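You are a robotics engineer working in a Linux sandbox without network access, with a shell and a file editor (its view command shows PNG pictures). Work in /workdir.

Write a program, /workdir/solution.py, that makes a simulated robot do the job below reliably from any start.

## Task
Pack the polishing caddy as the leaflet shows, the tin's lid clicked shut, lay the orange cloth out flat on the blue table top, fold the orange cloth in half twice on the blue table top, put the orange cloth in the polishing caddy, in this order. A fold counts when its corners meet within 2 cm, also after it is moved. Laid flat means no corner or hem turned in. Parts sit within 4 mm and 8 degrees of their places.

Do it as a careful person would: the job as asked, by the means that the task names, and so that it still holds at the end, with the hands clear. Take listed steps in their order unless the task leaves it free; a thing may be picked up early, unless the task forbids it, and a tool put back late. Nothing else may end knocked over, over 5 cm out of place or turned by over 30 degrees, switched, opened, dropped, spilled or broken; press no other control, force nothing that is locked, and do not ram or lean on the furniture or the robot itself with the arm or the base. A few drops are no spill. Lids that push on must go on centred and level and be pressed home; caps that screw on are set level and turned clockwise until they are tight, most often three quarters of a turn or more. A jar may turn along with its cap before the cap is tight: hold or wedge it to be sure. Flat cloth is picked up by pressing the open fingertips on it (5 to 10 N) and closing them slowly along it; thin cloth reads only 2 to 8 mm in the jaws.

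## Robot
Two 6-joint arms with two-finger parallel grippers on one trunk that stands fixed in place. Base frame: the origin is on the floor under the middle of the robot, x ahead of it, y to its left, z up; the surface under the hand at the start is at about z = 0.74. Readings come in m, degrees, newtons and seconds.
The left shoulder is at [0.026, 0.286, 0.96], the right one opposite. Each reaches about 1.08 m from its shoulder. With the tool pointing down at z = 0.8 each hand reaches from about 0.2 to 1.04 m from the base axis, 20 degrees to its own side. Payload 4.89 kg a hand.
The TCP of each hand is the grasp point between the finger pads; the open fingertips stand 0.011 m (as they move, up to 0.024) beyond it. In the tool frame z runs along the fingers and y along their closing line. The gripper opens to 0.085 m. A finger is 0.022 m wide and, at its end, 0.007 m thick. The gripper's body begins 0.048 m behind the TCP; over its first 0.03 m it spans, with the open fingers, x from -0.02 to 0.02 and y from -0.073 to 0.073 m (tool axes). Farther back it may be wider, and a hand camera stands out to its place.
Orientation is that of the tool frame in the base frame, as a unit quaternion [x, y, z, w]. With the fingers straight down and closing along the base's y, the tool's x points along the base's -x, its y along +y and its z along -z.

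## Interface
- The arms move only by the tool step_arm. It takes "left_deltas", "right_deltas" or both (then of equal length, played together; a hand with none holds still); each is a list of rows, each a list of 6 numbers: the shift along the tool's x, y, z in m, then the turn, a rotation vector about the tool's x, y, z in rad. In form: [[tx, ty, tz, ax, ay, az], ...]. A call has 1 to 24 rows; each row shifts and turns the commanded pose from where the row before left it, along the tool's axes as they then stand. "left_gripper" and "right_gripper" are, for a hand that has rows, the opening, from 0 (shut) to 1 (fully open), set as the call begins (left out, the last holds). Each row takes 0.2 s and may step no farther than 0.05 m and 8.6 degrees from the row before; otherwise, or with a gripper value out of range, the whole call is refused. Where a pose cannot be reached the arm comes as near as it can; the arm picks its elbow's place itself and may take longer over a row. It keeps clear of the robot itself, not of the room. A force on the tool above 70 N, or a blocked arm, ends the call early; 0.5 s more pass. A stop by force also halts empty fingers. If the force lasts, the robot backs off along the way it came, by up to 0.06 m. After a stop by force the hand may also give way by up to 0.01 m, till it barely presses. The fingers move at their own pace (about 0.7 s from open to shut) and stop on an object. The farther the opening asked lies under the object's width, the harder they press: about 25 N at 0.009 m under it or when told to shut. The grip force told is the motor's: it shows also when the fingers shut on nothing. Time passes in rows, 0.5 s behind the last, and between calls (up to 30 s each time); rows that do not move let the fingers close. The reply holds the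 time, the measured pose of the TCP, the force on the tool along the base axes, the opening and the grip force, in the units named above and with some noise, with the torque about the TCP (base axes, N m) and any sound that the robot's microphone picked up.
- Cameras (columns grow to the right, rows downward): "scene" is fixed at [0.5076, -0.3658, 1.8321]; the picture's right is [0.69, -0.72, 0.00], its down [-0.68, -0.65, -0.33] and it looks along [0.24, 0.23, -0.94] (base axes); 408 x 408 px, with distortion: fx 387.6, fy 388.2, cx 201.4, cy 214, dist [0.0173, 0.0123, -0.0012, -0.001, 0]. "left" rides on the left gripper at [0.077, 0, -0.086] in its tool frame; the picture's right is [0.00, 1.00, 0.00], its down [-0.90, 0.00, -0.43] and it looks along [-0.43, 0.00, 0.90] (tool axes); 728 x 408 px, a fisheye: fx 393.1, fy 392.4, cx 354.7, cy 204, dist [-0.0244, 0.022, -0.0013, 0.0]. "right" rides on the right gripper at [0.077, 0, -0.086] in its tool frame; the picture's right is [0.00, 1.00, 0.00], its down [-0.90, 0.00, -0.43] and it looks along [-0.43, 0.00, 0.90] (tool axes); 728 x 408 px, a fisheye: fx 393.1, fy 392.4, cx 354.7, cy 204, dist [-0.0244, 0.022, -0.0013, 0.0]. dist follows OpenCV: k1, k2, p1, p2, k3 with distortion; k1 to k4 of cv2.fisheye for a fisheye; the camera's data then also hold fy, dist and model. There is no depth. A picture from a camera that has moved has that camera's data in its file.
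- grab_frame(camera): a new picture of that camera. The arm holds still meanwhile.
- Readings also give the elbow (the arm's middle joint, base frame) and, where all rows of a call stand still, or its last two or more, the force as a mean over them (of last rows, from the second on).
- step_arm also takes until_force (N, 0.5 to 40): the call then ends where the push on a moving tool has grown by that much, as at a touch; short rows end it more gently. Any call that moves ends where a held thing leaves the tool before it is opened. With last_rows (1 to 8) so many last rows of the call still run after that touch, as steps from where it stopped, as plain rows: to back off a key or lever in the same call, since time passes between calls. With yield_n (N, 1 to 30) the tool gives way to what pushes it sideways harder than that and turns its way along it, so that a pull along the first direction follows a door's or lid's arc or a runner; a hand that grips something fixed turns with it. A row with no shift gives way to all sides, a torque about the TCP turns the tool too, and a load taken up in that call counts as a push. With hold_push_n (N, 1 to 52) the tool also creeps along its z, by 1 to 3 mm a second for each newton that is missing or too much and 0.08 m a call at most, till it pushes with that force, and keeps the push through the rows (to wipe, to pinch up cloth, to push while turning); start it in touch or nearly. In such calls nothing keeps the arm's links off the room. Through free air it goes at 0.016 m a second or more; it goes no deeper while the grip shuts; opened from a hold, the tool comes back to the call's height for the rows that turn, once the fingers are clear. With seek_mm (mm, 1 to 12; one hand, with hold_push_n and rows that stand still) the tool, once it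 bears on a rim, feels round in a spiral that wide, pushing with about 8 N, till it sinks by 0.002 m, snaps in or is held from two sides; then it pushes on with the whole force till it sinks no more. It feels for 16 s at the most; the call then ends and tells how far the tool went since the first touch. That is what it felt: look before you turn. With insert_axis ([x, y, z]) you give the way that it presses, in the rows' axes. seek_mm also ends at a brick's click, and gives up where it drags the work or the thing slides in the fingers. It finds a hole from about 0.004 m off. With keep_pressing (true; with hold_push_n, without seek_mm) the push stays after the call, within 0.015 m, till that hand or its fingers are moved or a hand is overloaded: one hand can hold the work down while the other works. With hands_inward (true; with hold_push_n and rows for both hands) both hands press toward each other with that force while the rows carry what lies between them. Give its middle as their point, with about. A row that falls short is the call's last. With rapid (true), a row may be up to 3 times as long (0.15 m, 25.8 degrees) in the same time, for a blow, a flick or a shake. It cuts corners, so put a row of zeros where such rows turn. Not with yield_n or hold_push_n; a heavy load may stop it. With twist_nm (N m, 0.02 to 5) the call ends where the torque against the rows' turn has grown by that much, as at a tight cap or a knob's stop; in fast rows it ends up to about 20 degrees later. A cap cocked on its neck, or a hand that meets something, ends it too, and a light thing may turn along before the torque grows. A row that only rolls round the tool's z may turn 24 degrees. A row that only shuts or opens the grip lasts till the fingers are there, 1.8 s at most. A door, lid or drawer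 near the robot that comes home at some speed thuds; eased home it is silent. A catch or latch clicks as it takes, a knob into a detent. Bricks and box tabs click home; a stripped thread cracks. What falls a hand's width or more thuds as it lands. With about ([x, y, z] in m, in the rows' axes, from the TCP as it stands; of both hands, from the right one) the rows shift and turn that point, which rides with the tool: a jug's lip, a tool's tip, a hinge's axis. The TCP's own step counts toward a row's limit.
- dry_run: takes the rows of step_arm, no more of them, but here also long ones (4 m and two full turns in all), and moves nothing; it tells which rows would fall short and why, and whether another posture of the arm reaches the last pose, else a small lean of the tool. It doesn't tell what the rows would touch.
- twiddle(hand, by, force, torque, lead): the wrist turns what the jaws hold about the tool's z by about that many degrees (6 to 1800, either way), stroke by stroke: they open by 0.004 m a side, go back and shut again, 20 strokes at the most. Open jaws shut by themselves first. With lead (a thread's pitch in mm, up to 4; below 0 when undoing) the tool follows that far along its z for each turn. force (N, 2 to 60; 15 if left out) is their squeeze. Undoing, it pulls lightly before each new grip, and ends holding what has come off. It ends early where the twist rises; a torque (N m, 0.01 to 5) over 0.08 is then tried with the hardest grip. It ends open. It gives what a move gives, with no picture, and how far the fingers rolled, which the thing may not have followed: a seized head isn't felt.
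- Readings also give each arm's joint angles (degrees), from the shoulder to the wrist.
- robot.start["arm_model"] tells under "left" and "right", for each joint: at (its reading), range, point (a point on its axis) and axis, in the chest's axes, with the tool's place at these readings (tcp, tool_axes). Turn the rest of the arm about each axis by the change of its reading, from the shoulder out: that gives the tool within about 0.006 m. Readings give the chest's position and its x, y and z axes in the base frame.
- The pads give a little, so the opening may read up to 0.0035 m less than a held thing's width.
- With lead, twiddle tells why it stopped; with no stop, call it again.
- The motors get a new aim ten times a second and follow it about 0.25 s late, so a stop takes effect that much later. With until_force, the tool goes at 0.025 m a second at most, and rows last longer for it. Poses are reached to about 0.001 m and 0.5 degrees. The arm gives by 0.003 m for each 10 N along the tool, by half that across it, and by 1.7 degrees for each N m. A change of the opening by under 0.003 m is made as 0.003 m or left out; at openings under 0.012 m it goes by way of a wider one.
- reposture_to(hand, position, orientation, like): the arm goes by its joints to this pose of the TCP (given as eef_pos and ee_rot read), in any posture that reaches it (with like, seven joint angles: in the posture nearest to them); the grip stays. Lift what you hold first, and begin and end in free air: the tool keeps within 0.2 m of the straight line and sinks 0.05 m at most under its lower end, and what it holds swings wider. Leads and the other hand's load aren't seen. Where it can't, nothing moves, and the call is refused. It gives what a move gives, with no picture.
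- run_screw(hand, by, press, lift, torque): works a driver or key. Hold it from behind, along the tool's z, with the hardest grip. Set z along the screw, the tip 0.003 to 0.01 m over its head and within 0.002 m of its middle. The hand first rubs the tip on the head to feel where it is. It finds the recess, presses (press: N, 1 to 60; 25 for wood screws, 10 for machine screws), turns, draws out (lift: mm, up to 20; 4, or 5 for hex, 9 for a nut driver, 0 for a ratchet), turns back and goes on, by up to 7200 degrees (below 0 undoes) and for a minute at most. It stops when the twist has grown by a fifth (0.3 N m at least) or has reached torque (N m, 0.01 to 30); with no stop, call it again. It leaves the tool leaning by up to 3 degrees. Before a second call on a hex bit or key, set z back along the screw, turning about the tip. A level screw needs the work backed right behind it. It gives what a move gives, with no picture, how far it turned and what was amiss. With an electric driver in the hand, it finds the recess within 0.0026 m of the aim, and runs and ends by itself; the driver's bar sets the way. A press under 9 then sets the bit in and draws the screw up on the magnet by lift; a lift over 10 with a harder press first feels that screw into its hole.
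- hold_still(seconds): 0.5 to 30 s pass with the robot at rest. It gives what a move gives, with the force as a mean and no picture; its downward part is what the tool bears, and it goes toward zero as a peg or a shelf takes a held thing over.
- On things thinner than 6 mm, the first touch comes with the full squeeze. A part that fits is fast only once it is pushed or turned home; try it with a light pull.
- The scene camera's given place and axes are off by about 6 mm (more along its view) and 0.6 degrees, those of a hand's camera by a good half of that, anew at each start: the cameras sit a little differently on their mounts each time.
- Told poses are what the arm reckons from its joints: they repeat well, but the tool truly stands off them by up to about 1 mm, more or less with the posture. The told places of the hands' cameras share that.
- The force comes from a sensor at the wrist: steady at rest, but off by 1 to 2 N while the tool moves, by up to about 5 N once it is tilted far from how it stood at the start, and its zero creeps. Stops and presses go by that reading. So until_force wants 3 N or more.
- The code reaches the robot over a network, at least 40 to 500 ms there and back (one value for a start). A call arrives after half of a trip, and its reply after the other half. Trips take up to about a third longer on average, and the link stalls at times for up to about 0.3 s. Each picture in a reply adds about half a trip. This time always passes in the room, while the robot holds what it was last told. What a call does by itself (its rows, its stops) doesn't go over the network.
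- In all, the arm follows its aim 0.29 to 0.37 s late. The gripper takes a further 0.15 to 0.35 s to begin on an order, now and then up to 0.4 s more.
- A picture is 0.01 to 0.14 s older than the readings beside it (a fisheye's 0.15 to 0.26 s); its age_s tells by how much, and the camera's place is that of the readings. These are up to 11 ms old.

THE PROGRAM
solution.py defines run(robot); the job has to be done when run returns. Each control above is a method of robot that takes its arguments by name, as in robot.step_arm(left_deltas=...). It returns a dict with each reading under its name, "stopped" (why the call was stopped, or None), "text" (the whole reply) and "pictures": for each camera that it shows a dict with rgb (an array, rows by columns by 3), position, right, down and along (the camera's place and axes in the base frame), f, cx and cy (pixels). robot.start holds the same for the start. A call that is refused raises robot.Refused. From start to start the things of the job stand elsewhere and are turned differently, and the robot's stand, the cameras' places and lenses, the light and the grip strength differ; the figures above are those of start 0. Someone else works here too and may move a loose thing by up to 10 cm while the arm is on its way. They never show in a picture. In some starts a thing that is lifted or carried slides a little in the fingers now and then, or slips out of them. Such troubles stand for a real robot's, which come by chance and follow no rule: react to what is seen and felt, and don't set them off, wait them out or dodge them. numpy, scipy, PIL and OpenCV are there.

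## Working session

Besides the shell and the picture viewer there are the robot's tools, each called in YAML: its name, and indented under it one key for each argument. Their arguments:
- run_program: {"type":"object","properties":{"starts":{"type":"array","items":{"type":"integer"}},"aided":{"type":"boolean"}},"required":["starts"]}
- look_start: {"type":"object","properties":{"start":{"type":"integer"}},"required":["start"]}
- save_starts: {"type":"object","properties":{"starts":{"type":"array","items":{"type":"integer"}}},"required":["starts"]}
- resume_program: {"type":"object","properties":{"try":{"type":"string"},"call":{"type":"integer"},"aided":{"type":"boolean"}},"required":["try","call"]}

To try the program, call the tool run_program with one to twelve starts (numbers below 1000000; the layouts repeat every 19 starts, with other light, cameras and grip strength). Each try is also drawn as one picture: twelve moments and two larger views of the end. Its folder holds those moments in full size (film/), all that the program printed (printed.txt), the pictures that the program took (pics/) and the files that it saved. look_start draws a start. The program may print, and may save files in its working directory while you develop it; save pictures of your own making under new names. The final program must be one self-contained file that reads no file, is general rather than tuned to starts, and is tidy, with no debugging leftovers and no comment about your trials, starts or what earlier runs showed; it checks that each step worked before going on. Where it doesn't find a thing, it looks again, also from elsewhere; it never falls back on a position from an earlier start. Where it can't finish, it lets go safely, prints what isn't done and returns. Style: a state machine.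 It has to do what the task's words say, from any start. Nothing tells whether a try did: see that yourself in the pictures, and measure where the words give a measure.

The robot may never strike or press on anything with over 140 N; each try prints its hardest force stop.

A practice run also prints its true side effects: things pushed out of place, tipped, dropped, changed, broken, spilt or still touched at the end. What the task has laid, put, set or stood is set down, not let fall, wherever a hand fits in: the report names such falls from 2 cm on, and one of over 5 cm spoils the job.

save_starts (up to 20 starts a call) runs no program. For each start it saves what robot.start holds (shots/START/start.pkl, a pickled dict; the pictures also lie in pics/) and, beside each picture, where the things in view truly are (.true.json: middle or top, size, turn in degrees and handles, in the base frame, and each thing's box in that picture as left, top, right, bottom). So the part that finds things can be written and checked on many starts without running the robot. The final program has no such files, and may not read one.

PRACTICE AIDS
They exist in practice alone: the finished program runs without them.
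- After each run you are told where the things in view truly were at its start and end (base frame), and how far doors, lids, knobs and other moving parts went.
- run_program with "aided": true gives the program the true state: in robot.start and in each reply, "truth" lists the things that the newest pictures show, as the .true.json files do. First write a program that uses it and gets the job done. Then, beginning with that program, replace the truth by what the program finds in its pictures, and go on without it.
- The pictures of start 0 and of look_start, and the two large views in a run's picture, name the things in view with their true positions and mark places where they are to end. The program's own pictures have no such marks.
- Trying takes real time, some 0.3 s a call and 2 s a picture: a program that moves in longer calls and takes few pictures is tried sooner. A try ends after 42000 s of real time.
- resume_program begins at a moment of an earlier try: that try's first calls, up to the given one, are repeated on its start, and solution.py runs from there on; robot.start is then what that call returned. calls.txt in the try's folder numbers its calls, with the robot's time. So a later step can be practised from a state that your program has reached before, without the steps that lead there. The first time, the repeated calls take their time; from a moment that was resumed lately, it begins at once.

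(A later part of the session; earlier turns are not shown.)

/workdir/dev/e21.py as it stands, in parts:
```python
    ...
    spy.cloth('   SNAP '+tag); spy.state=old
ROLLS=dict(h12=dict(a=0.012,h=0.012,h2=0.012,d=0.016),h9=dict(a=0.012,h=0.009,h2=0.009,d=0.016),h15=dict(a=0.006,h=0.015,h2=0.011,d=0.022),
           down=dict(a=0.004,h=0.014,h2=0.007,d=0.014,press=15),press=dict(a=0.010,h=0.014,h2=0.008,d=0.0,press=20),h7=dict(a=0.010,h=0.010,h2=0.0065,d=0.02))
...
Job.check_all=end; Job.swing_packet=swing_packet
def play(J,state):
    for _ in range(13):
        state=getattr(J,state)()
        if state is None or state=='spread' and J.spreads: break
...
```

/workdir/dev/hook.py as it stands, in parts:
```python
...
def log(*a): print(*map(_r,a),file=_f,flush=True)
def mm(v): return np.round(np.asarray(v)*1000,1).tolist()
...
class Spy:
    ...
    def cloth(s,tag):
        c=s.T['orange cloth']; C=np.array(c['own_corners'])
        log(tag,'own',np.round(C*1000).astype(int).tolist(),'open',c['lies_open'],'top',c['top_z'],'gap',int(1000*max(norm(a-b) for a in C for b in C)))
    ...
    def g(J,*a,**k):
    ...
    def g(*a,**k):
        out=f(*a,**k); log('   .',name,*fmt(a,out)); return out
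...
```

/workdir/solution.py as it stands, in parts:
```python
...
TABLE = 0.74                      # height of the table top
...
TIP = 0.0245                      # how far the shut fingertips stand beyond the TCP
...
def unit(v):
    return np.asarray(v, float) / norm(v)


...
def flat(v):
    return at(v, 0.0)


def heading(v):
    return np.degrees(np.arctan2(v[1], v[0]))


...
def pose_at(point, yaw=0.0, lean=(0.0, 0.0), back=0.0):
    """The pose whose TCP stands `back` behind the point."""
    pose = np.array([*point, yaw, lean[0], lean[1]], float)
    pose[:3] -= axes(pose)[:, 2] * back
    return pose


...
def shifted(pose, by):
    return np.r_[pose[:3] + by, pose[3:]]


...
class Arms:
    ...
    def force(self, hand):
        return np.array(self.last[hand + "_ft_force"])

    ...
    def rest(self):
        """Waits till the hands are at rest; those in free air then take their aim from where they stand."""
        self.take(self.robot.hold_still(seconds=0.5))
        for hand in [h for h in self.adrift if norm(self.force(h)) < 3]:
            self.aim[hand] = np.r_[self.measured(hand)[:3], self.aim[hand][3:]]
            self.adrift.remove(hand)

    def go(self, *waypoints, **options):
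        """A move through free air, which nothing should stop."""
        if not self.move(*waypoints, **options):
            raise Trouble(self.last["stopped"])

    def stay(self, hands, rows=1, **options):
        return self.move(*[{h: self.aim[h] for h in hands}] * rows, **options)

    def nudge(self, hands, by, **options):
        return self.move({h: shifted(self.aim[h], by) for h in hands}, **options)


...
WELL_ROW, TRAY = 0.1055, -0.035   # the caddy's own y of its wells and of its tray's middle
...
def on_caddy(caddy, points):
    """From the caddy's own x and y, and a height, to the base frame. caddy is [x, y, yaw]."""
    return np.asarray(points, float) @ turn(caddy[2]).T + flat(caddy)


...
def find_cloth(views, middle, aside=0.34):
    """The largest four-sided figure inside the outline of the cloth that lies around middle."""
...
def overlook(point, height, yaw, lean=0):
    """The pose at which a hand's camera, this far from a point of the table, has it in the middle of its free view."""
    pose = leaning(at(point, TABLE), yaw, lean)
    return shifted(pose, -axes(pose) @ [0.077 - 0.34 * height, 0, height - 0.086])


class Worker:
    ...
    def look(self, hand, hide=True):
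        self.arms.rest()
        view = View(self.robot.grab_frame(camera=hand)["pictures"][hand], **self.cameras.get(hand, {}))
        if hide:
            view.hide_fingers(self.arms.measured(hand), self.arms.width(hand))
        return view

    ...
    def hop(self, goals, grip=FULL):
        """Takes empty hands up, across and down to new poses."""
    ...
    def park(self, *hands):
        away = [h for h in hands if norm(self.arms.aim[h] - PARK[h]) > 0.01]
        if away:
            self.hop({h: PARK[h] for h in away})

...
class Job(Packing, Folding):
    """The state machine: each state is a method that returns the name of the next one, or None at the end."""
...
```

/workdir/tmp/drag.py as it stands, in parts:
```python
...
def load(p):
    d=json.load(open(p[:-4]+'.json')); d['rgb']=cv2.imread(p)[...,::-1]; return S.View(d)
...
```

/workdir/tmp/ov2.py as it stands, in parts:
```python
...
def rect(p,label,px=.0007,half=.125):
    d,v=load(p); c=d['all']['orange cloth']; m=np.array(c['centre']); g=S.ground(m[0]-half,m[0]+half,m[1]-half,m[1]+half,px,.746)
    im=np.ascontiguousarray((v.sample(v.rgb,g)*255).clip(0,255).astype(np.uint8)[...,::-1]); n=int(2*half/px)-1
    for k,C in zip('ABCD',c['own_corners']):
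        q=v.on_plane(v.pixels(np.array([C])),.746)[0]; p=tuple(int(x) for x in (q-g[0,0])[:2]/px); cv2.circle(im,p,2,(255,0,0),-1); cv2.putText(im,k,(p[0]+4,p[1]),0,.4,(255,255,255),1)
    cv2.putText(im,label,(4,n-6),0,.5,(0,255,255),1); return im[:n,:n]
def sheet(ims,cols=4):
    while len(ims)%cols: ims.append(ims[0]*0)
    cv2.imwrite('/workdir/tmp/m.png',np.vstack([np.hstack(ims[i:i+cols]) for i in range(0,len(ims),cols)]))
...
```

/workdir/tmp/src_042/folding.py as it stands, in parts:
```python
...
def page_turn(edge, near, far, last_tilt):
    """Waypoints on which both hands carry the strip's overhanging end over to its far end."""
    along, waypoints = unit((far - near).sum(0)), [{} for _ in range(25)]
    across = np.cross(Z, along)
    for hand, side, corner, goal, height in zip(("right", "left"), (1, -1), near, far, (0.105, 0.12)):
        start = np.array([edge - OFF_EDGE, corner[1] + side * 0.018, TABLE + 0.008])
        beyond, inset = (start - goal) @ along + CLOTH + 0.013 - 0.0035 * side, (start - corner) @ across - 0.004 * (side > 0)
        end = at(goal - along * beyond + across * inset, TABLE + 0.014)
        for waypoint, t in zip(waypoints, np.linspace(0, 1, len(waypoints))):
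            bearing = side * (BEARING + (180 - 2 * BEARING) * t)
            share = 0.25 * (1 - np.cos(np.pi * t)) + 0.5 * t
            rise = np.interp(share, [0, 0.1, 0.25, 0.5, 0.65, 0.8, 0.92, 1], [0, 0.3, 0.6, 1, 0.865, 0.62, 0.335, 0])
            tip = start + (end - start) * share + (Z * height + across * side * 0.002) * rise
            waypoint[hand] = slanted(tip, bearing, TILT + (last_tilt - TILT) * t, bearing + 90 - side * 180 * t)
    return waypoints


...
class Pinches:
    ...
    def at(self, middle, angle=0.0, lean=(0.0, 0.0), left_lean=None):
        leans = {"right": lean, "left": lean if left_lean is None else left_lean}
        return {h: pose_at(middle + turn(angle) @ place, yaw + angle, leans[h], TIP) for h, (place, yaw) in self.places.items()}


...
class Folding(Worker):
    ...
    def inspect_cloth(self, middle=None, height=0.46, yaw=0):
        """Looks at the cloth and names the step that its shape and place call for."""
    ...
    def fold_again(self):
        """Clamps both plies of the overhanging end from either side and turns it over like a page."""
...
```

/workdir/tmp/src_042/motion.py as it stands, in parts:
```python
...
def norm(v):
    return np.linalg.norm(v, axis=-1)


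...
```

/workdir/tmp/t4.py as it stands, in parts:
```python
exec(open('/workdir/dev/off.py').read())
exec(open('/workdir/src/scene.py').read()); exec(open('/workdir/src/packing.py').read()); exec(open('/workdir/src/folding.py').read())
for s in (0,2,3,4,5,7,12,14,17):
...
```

View /workdir/tmp/m.png

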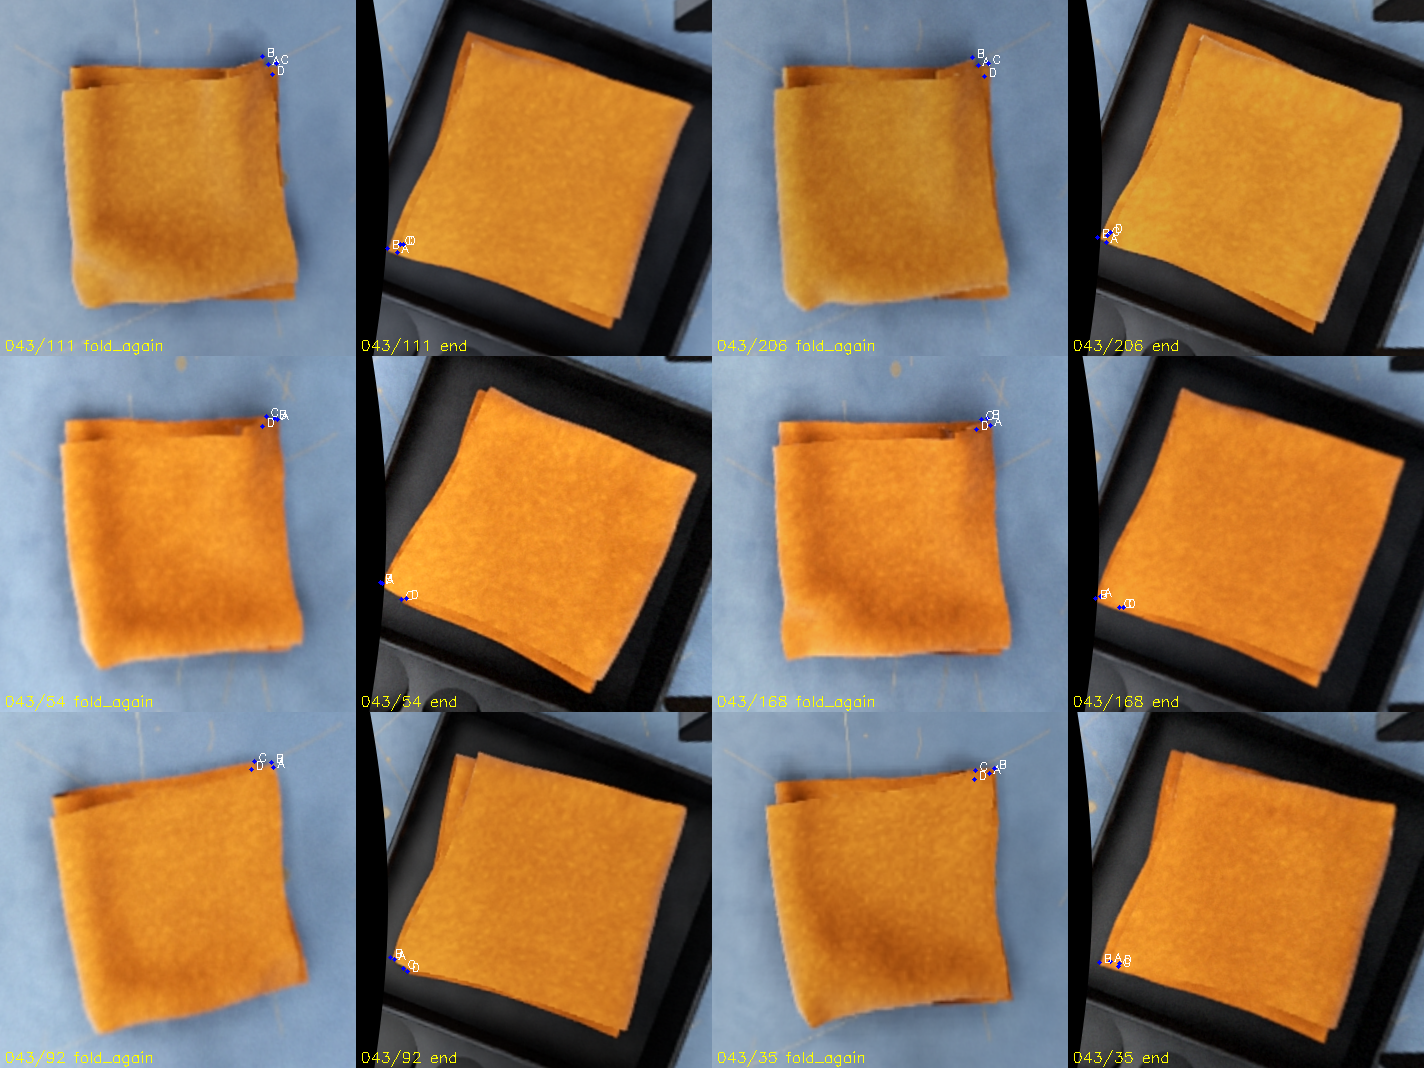

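```bash
cd /workdir; cat > an26.py <<'EOF'
"""packet outline after fold 2 (seen and true) against the offsets after the swing"""
import sys,re,glob,ast,numpy as np,pickle
def last(d,tag):
    P=sorted(glob.glob(f'{d}/p*_{tag}_*.pkl'),key=lambda s:int(re.search(r'/p(\d+)_',s)[1]))
    return pickle.load(open(P[-1],'rb'))['all']['orange cloth'] if P else None
def uv(c):
    C=np.array(c['own_corners']); w=C[:,:2].mean(0)-c['centre'][:2]; a=np.arctan2(w[1],w[0])+np.pi/4
    R=np.array([[np.cos(a),-np.sin(a)],[np.sin(a),np.cos(a)]]); return (C[:,:2]-C[3,:2])@R*1000
def order(P):
    P=np.array(P,float); n,f=np.split(P[np.argsort(P[:,0])],2); return [*n[np.argsort(n[:,1])],*f[np.argsort(f[:,1])]]
rows=[]
for run in sys.argv[1:]:
  for d in sorted(glob.glob(f'runs/{run}_start*'),key=lambda s:int(s.split('start')[1])):
    try: L=open(d+'/log.txt').read()
    except: continue
    m=re.search(r'== fold_again(.*?)-> ',L,re.S); c0,c1=last(d,'fold_again'),last(d,'swing_packet')
    if not m or c1 is None: continue
    G,K,O,E=order(ast.literal_eval(re.search(r'seen (\[\[.*?\]\])',m[1])[1])); g,k,o,e=order(np.array(c0['corners'])*1000); D=np.array(c0['own_corners'][3])*1000
    q0,q=uv(c0),uv(c1); n=lambda v:np.linalg.norm(v[:2]); own=np.array(c0['own_corners'])*1000-740
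    rows.append((q[1,0],f"{d[5:].replace('_start','/'):8} seen right {n(G-O):3.0f} left {n(K-E):3.0f} | true D-g {n(g-D):3.0f} gz {g[2]-740:2.0f} left {n(k-e):3.0f} kz {k[2]-740:2.0f} top {c0['top_z']*1000-740:2.0f} zA {own[0,2]:2.0f} zB {own[1,2]:2.0f} | f2 A{q0[0,0]:+3.0f} B{q0[1,0]:+3.0f} | sw A{q[0,0]:+3.0f} B{q[1,0]:+3.0f} pop {q[1,0]-q0[1,0]:+3.0f}"))
for _,r in sorted(rows): print(r)
EOF
python3 an26.py 041 043 044 036; echo; python3 an26.py 034
```

```text
036/111  seen right 191 left 158 | true D-g 137 gz 14 left 146 kz 15 top 31 zA 21 zB 20 | f2 A-10 B-107 | sw A -5 B-102 pop  +5
036/225  seen right 167 left 157 | true D-g 141 gz 11 left 150 kz 11 top 31 zA  9 zB 19 | f2 A +5 B-20 | sw A+11 B-19 pop  +1
041/16   seen right 156 left 159 | true D-g 157 gz  1 left 154 kz 22 top 25 zA  9 zB  4 | f2 A -9 B-12 | sw A -9 B-10 pop  +2
036/92   seen right 164 left 155 | true D-g 139 gz  1 left 146 kz 21 top 23 zA  9 zB 12 | f2 A +7 B -1 | sw A-26 B -7 pop  -6
036/35   seen right 162 left 170 | true D-g 156 gz  2 left 157 kz 22 top 23 zA  6 zB  5 | f2 A -6 B -6 | sw A -6 B -5 pop  +1
041/187  seen right 157 left 159 | true D-g 157 gz  4 left 155 kz 21 top 23 zA  6 zB  4 | f2 A -5 B -5 | sw A -5 B -5 pop  +0
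036/73   seen right 163 left 168 | true D-g 154 gz  8 left 158 kz 21 top 22 zA  6 zB  4 | f2 A -4 B -4 | sw A -4 B -3 pop  +0
043/16   seen right 151 left 158 | true D-g 156 gz  6 left 152 kz 25 top 27 zA  6 zB  4 | f2 A -1 B -2 | sw A -2 B -3 pop  -0
044/73   seen right 152 left 156 | true D-g 152 gz 13 left 149 kz 26 top 26 zA  6 zB  4 | f2 A +0 B +0 | sw A -1 B -1 pop  -1
043/130  seen right 155 left 156 | true D-g 154 gz 10 left 151 kz 25 top 25 zA  6 zB  4 | f2 A -1 B -1 | sw A -1 B -1 pop  -0
041/35   seen right 154 left 156 | true D-g 155 gz  9 left 151 kz 24 top 24 zA  5 zB  4 | f2 A -2 B -2 | sw A -2 B -1 pop  +1
043/73   seen right 152 left 152 | true D-g 152 gz 13 left 156 kz 14 top 28 zA  6 zB  3 | f2 A -1 B -0 | sw A -3 B -0 pop  -0
041/130  seen right 153 left 156 | true D-g 157 gz  4 left 150 kz 25 top 25 zA 16 zB  3 | f2 A -7 B -1 | sw A -8 B -0 pop  +1
044/92   seen right 154 left 157 | true D-g 155 gz  7 left 152 kz 23 top 23 zA  6 zB  4 | f2 A -0 B -1 | sw A -2 B -0 pop  +1
044/130  seen right 154 left 152 | true D-g 155 gz  6 left 149 kz 24 top 24 zA  5 zB  4 | f2 A -0 B -1 | sw A -1 B +0 pop  +1
041/149  seen right 152 left 156 | true D-g 150 gz 14 left 149 kz 26 top 26 zA  6 zB  4 | f2 A +2 B +0 | sw A +1 B +1 pop  +1
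043/225  seen right 153 left 152 | true D-g 149 gz 16 left 148 kz 26 top 28 zA  5 zB  4 | f2 A +3 B +2 | sw A +3 B +1 pop  -1
041/73   seen right 153 left 153 | true D-g 149 gz 14 left 154 kz 18 top 32 zA  6 zB  4 | f2 A +2 B +1 | sw A +1 B +1 pop  +1
041/168  seen right 154 left 160 | true D-g 154 gz  9 left 156 kz 22 top 22 zA  6 zB  4 | f2 A +1 B +0 | sw A +1 B +2 pop  +1
044/16   seen right 153 left 154 | true D-g 149 gz 15 left 148 kz 28 top 28 zA  5 zB  4 | f2 A +4 B +2 | sw A +4 B +2 pop  +0
043/187  seen right 152 left 158 | true D-g 151 gz 15 left 152 kz 24 top 24 zA  5 zB  3 | f2 A +2 B +4 | sw A +1 B +3 pop  -1
043/149  seen right 152 left 153 | true D-g 149 gz 15 left 149 kz 25 top 25 zA  6 zB  4 | f2 A +7 B +5 | sw A +6 B +4 pop  -1
044/111  seen right 153 left 154 | true D-g 149 gz 16 left 148 kz 27 top 27 zA  6 zB  4 | f2 A +6 B +6 | sw A +5 B +5 pop  -0
041/111  seen right 151 left 155 | true D-g 148 gz 15 left 149 kz 28 top 28 zA  7 zB  5 | f2 A +7 B +6 | sw A +7 B +7 pop  +0
041/92   seen right 153 left 148 | true D-g 145 gz 16 left 147 kz 14 top 28 zA  6 zB  4 | f2 A+10 B +7 | sw A +9 B +7 pop  -0
043/206  seen right 142 left 147 | true D-g 141 gz  1 left 153 kz 16 top 27 zA  5 zB  9 | f2 A -4 B -8 | sw A +5 B +8 pop +16
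041/225  seen right 147 left 144 | true D-g 143 gz 16 left 145 kz 27 top 39 zA  7 zB  8 | f2 A -1 B -3 | sw A +8 B+11 pop +13
043/111  seen right 146 left 150 | true D-g 140 gz  1 left 146 kz 14 top 26 zA  6 zB  9 | f2 A -3 B -7 | sw A +5 B+11 pop +18
044/149  seen right 148 left 146 | true D-g 138 gz  1 left 149 kz 24 top 35 zA  6 zB  4 | f2 A+10 B+12 | sw A +8 B+11 pop  -1
044/54   seen right 150 left 148 | true D-g 140 gz  1 left 146 kz 13 top 28 zA  4 zB  2 | f2 A+11 B+12 | sw A+10 B+11 pop  -0
044/168  seen right 144 left 143 | true D-g 142 gz 16 left 145 kz 27 top 38 zA  5 zB  7 | f2 A -4 B -8 | sw A +6 B+11 pop +20
036/130  seen right 151 left 162 | true D-g 142 gz  2 left 154 kz 13 top 29 zA  7 zB 14 | f2 A -1 B -1 | sw A +8 B+12 pop +13
036/54   seen right 169 left 167 | true D-g 140 gz  1 left 141 kz  8 top 40 zA  4 zB  5 | f2 A+12 B+11 | sw A+12 B+12 pop  +1
041/206  seen right 156 left 154 | true D-g 139 gz 10 left 154 kz  6 top 23 zA  6 zB  3 | f2 A+18 B+14 | sw A+17 B+13 pop  -1
041/54   seen right 155 left 150 | true D-g 139 gz  1 left 146 kz 15 top 27 zA  5 zB  3 | f2 A+11 B+14 | sw A+10 B+13 pop  -1
036/149  seen right 151 left 166 | true D-g 124 gz 16 left 144 kz  8 top 41 zA  1 zB  6 | f2 A+19 B +7 | sw A+23 B+13 pop  +6
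043/92   seen right 156 left 151 | true D-g 138 gz  4 left 147 kz 15 top 28 zA  4 zB  2 | f2 A+15 B+15 | sw A+14 B+15 pop  +0
043/35   seen right 153 left 143 | true D-g 141 gz  1 left 142 kz 27 top 38 zA  4 zB  2 | f2 A+10 B+15 | sw A +9 B+15 pop  +0
044/225  seen right 145 left 154 | true D-g 141 gz  1 left 153 kz 12 top 22 zA  6 zB  5 | f2 A +3 B +2 | sw A+12 B+16 pop +13
044/187  seen right 140 left 152 | true D-g 142 gz  1 left 146 kz 14 top 26 zA 11 zB  9 | f2 A +0 B +1 | sw A +6 B+19 pop +18
044/206  seen right 137 left 136 | true D-g 142 gz  1 left 133 kz 16 top 41 zA  8 zB 10 | f2 A +2 B -1 | sw A +9 B+19 pop +20
043/54   seen right 150 left 142 | true D-g 140 gz  1 left 148 kz  6 top 32 zA  2 zB  2 | f2 A+10 B +9 | sw A+20 B+20 pop +11
043/168  seen right 144 left 156 | true D-g 140 gz  1 left 151 kz 18 top 24 zA  5 zB  6 | f2 A +9 B +8 | sw A+19 B+20 pop +13
036/168  seen right 155 left 165 | true D-g 142 gz  1 left 148 kz 23 top 32 zA  9 zB  7 | f2 A +6 B +7 | sw A+11 B+21 pop +13
036/206  seen right 158 left 162 | true D-g 141 gz  1 left 148 kz 23 top 34 zA  4 zB  6 | f2 A +4 B +2 | sw A+15 B+21 pop +19
044/35   seen right 143 left 141 | true D-g 141 gz  1 left 143 kz  4 top 32 zA  8 zB  7 | f2 A +4 B +3 | sw A+10 B+22 pop +19
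036/187  seen right 160 left 161 | true D-g 140 gz  1 left 152 kz 16 top 23 zA  8 zB  8 | f2 A +4 B +5 | sw A+10 B+25 pop +21

034/107  seen right 155 left 162 | true D-g 155 gz  8 left 159 kz 21 top 21 zA  6 zB  4 | f2 A -0 B +0 | sw A +0 B +0 pop  +0
034/117  seen right 156 left 160 | true D-g 155 gz  1 left 157 kz 22 top 24 zA 10 zB  4 | f2 A -3 B +1 | sw A -5 B +1 pop  -0
034/110  seen right 153 left 162 | true D-g 153 gz  9 left 160 kz 21 top 22 zA  6 zB  4 | f2 A +0 B +1 | sw A +0 B +1 pop  -0
034/105  seen right 155 left 164 | true D-g 155 gz  1 left 161 kz 22 top 27 zA  6 zB  5 | f2 A -3 B +0 | sw A -2 B +1 pop  +1
034/104  seen right 155 left 152 | true D-g 148 gz 16 left 147 kz 27 top 27 zA  6 zB  4 | f2 A +3 B +2 | sw A +4 B +2 pop  -0
034/112  seen right 155 left 162 | true D-g 154 gz  1 left 155 kz 22 top 26 zA 22 zB  7 | f2 A -6 B +1 | sw A -4 B +3 pop  +2
034/101  seen right 156 left 161 | true D-g 155 gz  7 left 155 kz 23 top 25 zA  6 zB  4 | f2 A +1 B +3 | sw A +1 B +3 pop  +0
034/108  seen right 155 left 164 | true D-g 151 gz 11 left 160 kz 19 top 21 zA  6 zB  4 | f2 A +5 B +4 | sw A +4 B +3 pop  -1
034/103  seen right 156 left 163 | true D-g 153 gz  9 left 159 kz 21 top 23 zA  6 zB  5 | f2 A +3 B +4 | sw A +3 B +4 pop  +0
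034/96   seen right 157 left 156 | true D-g 154 gz 10 left 152 kz 25 top 26 zA  5 zB  3 | f2 A +2 B +4 | sw A +2 B +4 pop  +1
034/94   seen right 153 left 160 | true D-g 154 gz  5 left 155 kz 22 top 34 zA 34 zB 16 | f2 A -4 B -2 | sw A +2 B +5 pop  +7
034/116  seen right 152 left 157 | true D-g 150 gz 14 left 154 kz 23 top 26 zA  6 zB  4 | f2 A +6 B +5 | sw A +6 B +5 pop  +0
```

```bash
cd /workdir; grep -n "def page_turn" -A22 dev/e17.py; cat tmp/mk18.py; cat tmp/t17.py; sed -n '/^def run/,$p' dev/e21.py; cat build.sh
```

```text
14:def page_turn(edge, near, far, last_tilt):
15-    along, waypoints = unit((far - near).sum(0)), [{} for _ in range(25)]
16-    across = np.cross(Z, along)
17-    for hand, side, corner, goal in zip(("right", "left"), (1, -1), near, far):
18-        start = np.array([edge - OFF_EDGE, corner[1] + side * 0.018, TABLE + 0.008])
19-        beyond, inset = (start - goal) @ along + CLOTH + 0.0095 + V['lb']*(side<0), (start - corner) @ across - 0.004 * (side > 0)
20-        end = at(goal - along * beyond + across * inset, TABLE + 0.014)
21-        for waypoint, t in zip(waypoints, np.linspace(0, 1, len(waypoints))):
22-            bearing = side * (BEARING + (180 - 2 * BEARING) * t)
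23-            share = 0.25 * (1 - np.cos(np.pi * t)) + 0.5 * t
24-            if V['H'] is None: h=0.1 * (share / 0.36) ** 0.8 * abs((1 - share) / 0.64) ** 1.45
25-            else:
26-                if t>0.5:
27-                    q=(t-0.5)*np.pi; share=0.5+0.5*np.sin(q)**(2/V['p']); h=V['H']*abs(np.cos(q))**(2/V['p'])
28-                else: h=V['H']*(2*share)**0.85
29-            tip = start + (end - start) * share + Z * h
30-            waypoint[hand] = slanted(tip, bearing, TILT + (last_tilt - TILT) * t, bearing + 90 - side * 180 * t)
31-    return waypoints
32-def snap(J,tag,*cams):
33-    spy=J.robot; old=spy.state; spy.state=tag; J.arms.rest()
34-    for c in cams: spy.grab_frame(c)
35-    spy.cloth('   SNAP '+tag); spy.state=old
36-def side_views(J,tag,point):
import sys,pickle,glob,numpy as np
S=[16,35,54,73,92,111,130,149,168,187,206,225]
K={round(float(pickle.load(open(f'shots/{s}/start.pkl','rb'))['pictures']['scene']['position'].sum()),4):i for i,s in enumerate(S)}
CAMS=[{h:{a:pickle.load(open(glob.glob(f'runs/036_start{s}/p1[23]_fold_once_{h[0]}.pkl')[0],'rb'))[a].tolist() for a in('mount','gains')} for h in('left','right')} for s in S]
L=np.round(pickle.load(open('runs/036_start35/state_fold_again_93.pkl','rb'))['leaflet'],3).tolist()
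s=''.join(open(f'src/{f}.py').read() for f in 'motion pack vision finders scene packing folding job'.split())
open('solution.py','w').write(s+open('dev/hook.py').read()+open(sys.argv[1]).read()+f'\nKEYS={K}\nCAMS={CAMS}\nLEAFLET={L}\nVARS={sys.argv[2]}\n')
import os,sys; sys.path.insert(0,'/workdir/dev'); EXP=(sys.argv+['e17'])[1]; sys.argv=['x']
src=open('/workdir/dev/sim.py').read().split("if __name__")[0]; exec(src)
os.chdir('/workdir/tmp'); exec(open('/workdir/dev/hook.py').read()); exec(open('/workdir/dev/'+EXP+'.py').read())
tail=open('/workdir/solution.py').read().split('\nKEYS=')[1]; exec('KEYS='+tail)
for n in (73,130,187,206):
    W=World(n); W.trace=[]; W.start['truth']=list(W.T.values())
    _S=Spy.__init__
    def init(s,r,_S=_S): _S(s,r); W.spy=s; 
    Spy.__init__=init
    World.state=property(lambda s:s.spy.state); World.job=property(lambda s:s.spy.job)
    os.chdir('/workdir/tmp'); run(W); print(n,W.t,W.least); os.system("grep -E \"ROLL|ROLL|TRIAL|margin|TROUB|plan_lay\" log.txt | grep -v \"\\. margin\""); Spy.__init__=_S
def run(robot):
    k=KEYS[round(float(robot.start['pictures']['scene']['position'].sum()),4)]; V.update(VARS[k]); log('VAR',V); globals().update(V.get('G',{}))
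    spy=Spy(robot); J=spy.job=Job(spy); S=J.scene
    J.cameras={h:{a:np.array(b) for a,b in c.items()} for h,c in CAMS[k].items()}; S.edge=0.46; S.caddy=np.array([0.789,-0.351,21.]); S.leaflet=np.array(LEAFLET)
    C=np.array(spy.T['orange cloth']['corners']); S.cloth=Cloth(C,C,.06,True)
    clear(J); play(J,'inspect_cloth')
#!/bin/sh
# build.sh [extra files]: concatenates the sources into solution.py
cd /workdir; cat src/motion.py src/pack.py src/vision.py src/finders.py src/scene.py src/packing.py src/folding.py src/job.py "$@" > solution.py
python3 -m py_compile solution.py && wc solution.py
```

```bash
cd /workdir; python3 - <<'EOF'
import sys,glob,re
sys.argv=['x']
exec(open('/workdir/tmp/ov2.py').read().split("if __name__")[0])
ims=[]
for run,s in (('036',168),('036',187),('036',206),('036',130)):
    for tag in ('fold_again','swing_packet'):
        P=sorted(glob.glob(f'/workdir/runs/{run}_start{s}/p*_{tag}_*.pkl'),key=lambda s:int(re.search(r'/p(\d+)_',s)[1]))
        ims.append(rect(P[-1],f'{run}/{s} {tag}'))
sheet(ims)
EOF
```

```text
(no output)
```

View /workdir/tmp/m.png

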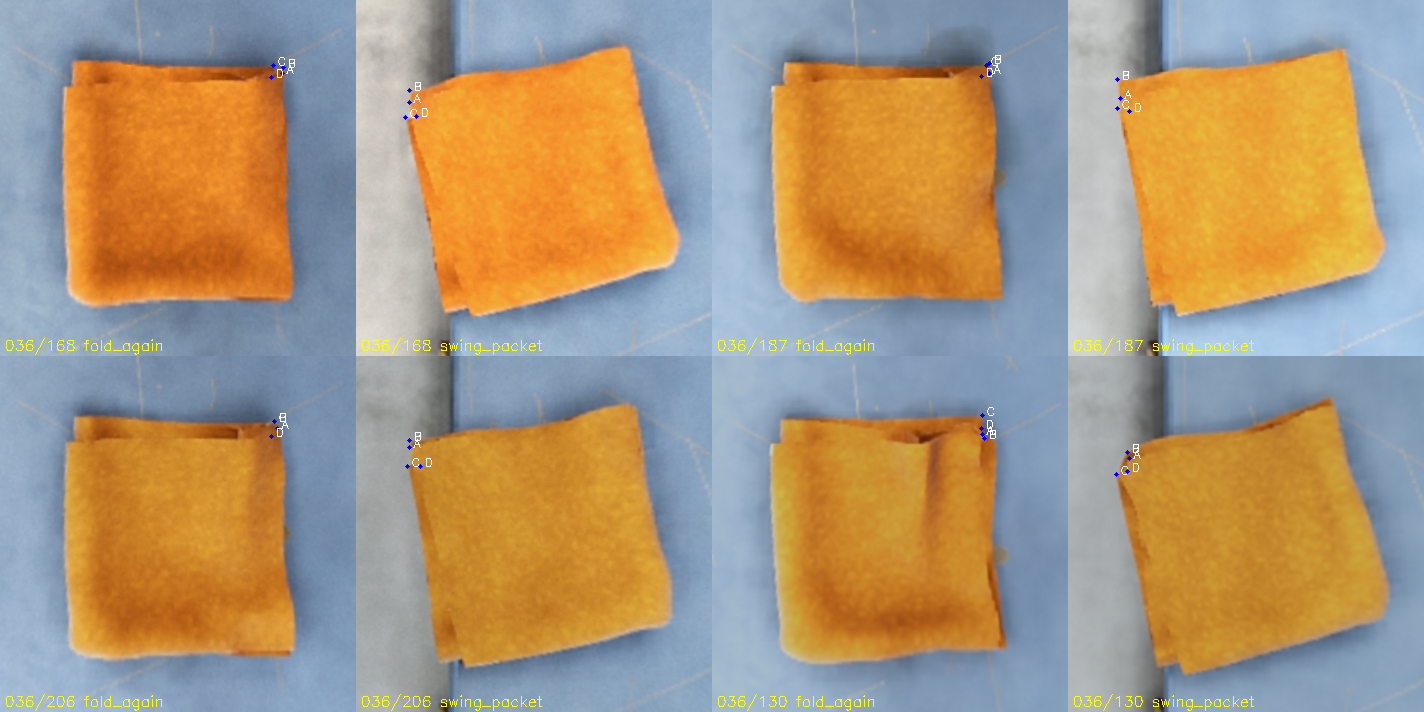

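```bash
cd /workdir
python3 - <<'EOF'
s=open('/workdir/dev/e21.py').read()
head=s.split("ROLLS=dict")[0]; tail='def play'+s.split('def play')[1]
import re
F=open('/workdir/src/folding.py').read()
pt=re.search(r'def page_turn.*?return waypoints\n',F,re.S)[0].replace('(0.105, 0.12)',"V['H']").replace('- 0.0035 * side,',"- 0.0035 * side + V.get('short',0)*(side>0),")
body=pt+'''
ROLLS=dict(R1=dict(inward=0.014,across=0,path=[(0,0.024),(1,0.007)]),
           R2=dict(inward=0.014,across=0,path=[(0,0.026),(0.2,0.020),(0.8,0.014),(1,0.007)]),
           R3=dict(inward=0.024,across=0,path=[(0,0.026),(0.2,0.019),(0.8,0.012),(1,0.007)]))
def edge_of(J):
    c=J.scene.cloth.corners; k=int(np.argmin(norm(c-J.open_corner))); o=c[k]; g,e=sorted((c[k-1],c[(k+1)%4]),key=lambda p:p[0])
    return o,g,e
def roll(J,name):
    R=ROLLS[name]; arms=J.arms; o,g,e=edge_of(J); u=unit(flat(o-g)); inward=np.cross(Z,u); t=max(0.0,0.161-norm(o-g))
    p=g+u*0.007+inward*R['inward']; log('ROLL',name,mm(g[:2]),'len',round(1000*norm(o-g)),'travel',round(1000*t))
    way=[pose_at(at(p-u*t*s,TABLE+h),heading(u)+90,back=TIP) for s,h in R['path']]
    J.hop({'left':shifted(way[0],Z*0.02)},0.0)
    arms.go({'left':way[0]}); arms.rest(); push=float(max(1.0,6+arms.force('left')[2]))
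    arms.go(*[{'left':w} for w in way+way[-1:]],step=0.005)
    arms.stay(['left'],3,hold_push_n=push)
    arms.nudge(['left'],Z*0.05,step=0.015)
def stroke(J):
    arms=J.arms; o,g,e=edge_of(J); u=unit(flat(o-g)); inward=np.cross(Z,u)
    way=[pose_at(at(o-u*a+inward*0.03,TABLE+h),heading(u)+90,back=TIP) for a,h in ((0.008,0.024),(0.014,0.015),(0.04,0.009))]
    J.hop({'left':shifted(way[0],Z*0.02)},0.0)
    arms.go({'left':way[0]}); arms.rest(); push=float(max(1.0,4+arms.force('left')[2]))
    arms.go(*[{'left':w} for w in way+way[-1:]],step=0.005)
    arms.stay(['left'],3,hold_push_n=push)
    arms.nudge(['left'],Z*0.05,step=0.015)
_swing=Job.swing_packet
def swing_packet(J):
    if V['T'] and not V.get('done'):
        V['done']=1; J.robot.state='rolled'; c=J.scene.cloth.corners
        stroke(J) if V['T']=='T2' else roll(J,V['T'])
        state=J.inspect_cloth(c.mean(0),0.34,90); o,g,e=edge_of(J); log('ROLLED len',round(1000*norm(o-g)))
        return state
    return _swing(J)
def end(J):
    over={"right": overlook(on_caddy(J.scene.caddy,[0,TRAY,TABLE]), 0.26, 0)}
    J.park('left'); J.hop(over); J.robot.state='end'; cloth=find_cloth([J.look('right')],J.scene.caddy); J.robot.cloth('   END')
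Job.check_all=end; Job.swing_packet=swing_packet
'''
open('/workdir/dev/e22.py','w').write(head+body+tail)
A,B=(0.135,0.135),(0.12,0.13)
V=[dict(H=A,T='R1'),dict(H=A,T='R2'),dict(H=A,T='R3'),dict(H=A,T='T2'),dict(H=A,T='R1'),dict(H=A,T='R2'),dict(H=A,T='R3'),dict(H=B,T='R2'),dict(H=B,T='R1'),dict(H=B,T='R3'),dict(H=A,T=None,short=0.009),dict(H=B,T='T2')]
open('/workdir/tmp/vars45.txt','w').write(repr(V))
EOF
python3 tmp/mk18.py dev/e22.py "$(cat tmp/vars45.txt)"; grep -n "short" dev/e22.py; timeout 500 python3 tmp/t17.py e22 2>&1 | tail -30
```

```text
25:        beyond, inset = (start - goal) @ along + CLOTH + 0.013 - 0.0035 * side + V.get('short',0)*(side>0), (start - corner) @ across - 0.004 * (side > 0)
   . plan_lay -90 -54.0 58 55 40
   . plan_lay -90 -54.0 58 55 40
   . plan_lay -90 -54.0 58 55 40
ROLLED len 156
   . plan_lay -90 -54.0 58 55 40
   . plan_lay -90 -54.0 58 55 40
   . plan_lay -90 -54.0 58 55 40
   . plan_lay -90 -54.0 58 55 40
   . plan_lay -90 -54.0 58 55 40
   . plan_lay -90 -54.0 58 55 40
   . plan_lay -90 -54.0 58 55 40
   . plan_lay -90 -54.0 58 55 40
   . plan_lay -90 -54.0 58 55 40
ROLLED len 156
   . plan_lay -90 -54.0 58 55 40
   . plan_lay -90 -54.0 58 55 40
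   . plan_lay -90 -54.0 58 55 40
   . plan_lay -90 -54.0 58 55 40
   . plan_lay -90 -54.0 58 55 40
   . plan_lay -90 -54.0 58 55 40
   . plan_lay -90 -54.0 58 55 40
   . plan_lay -90 -54.0 58 55 40
   . plan_lay -90 -54.0 58 55 40
   . plan_lay -90 -54.0 58 55 40
   . plan_lay -90 -54.0 58 55 40
   . plan_lay -90 -54.0 58 55 40
73 257.50000000000006 (np.float64(0.041), 'fold_again', 'left')
130 243.20000000000002 (np.float64(0.049), 'fold_again', 'left')
187 243.8 (np.float64(0.049), 'carry_packet', 'right')
206 242.80000000000004 (np.float64(0.037), 'fold_again', 'left')
```

```bash
cd /workdir; sed -i 's/for n in (73,130,187,206):/for n in (16,35,130):\n    V.clear()/' tmp/t17.py; timeout 500 python3 tmp/t17.py e22 2>&1 | grep -v plan_lay | tail; grep -n "TROUB\|Error" tmp/log.txt | head
```

```text
ROLLED len 156
ROLL R1 [599.0, 170.0] len 156 travel 5
ROLLED len 156
ROLL R2 [599.0, 170.0] len 156 travel 5
ROLLED len 156
ROLL R3 [599.0, 170.0] len 156 travel 5
ROLLED len 156
16 257.7000000000001 (np.float64(0.049), 'carry_packet', 'right')
35 257.9000000000001 (np.float64(0.049), 'carry_packet', 'right')
130 257.7000000000001 (np.float64(0.049), 'fold_again', 'left')
```

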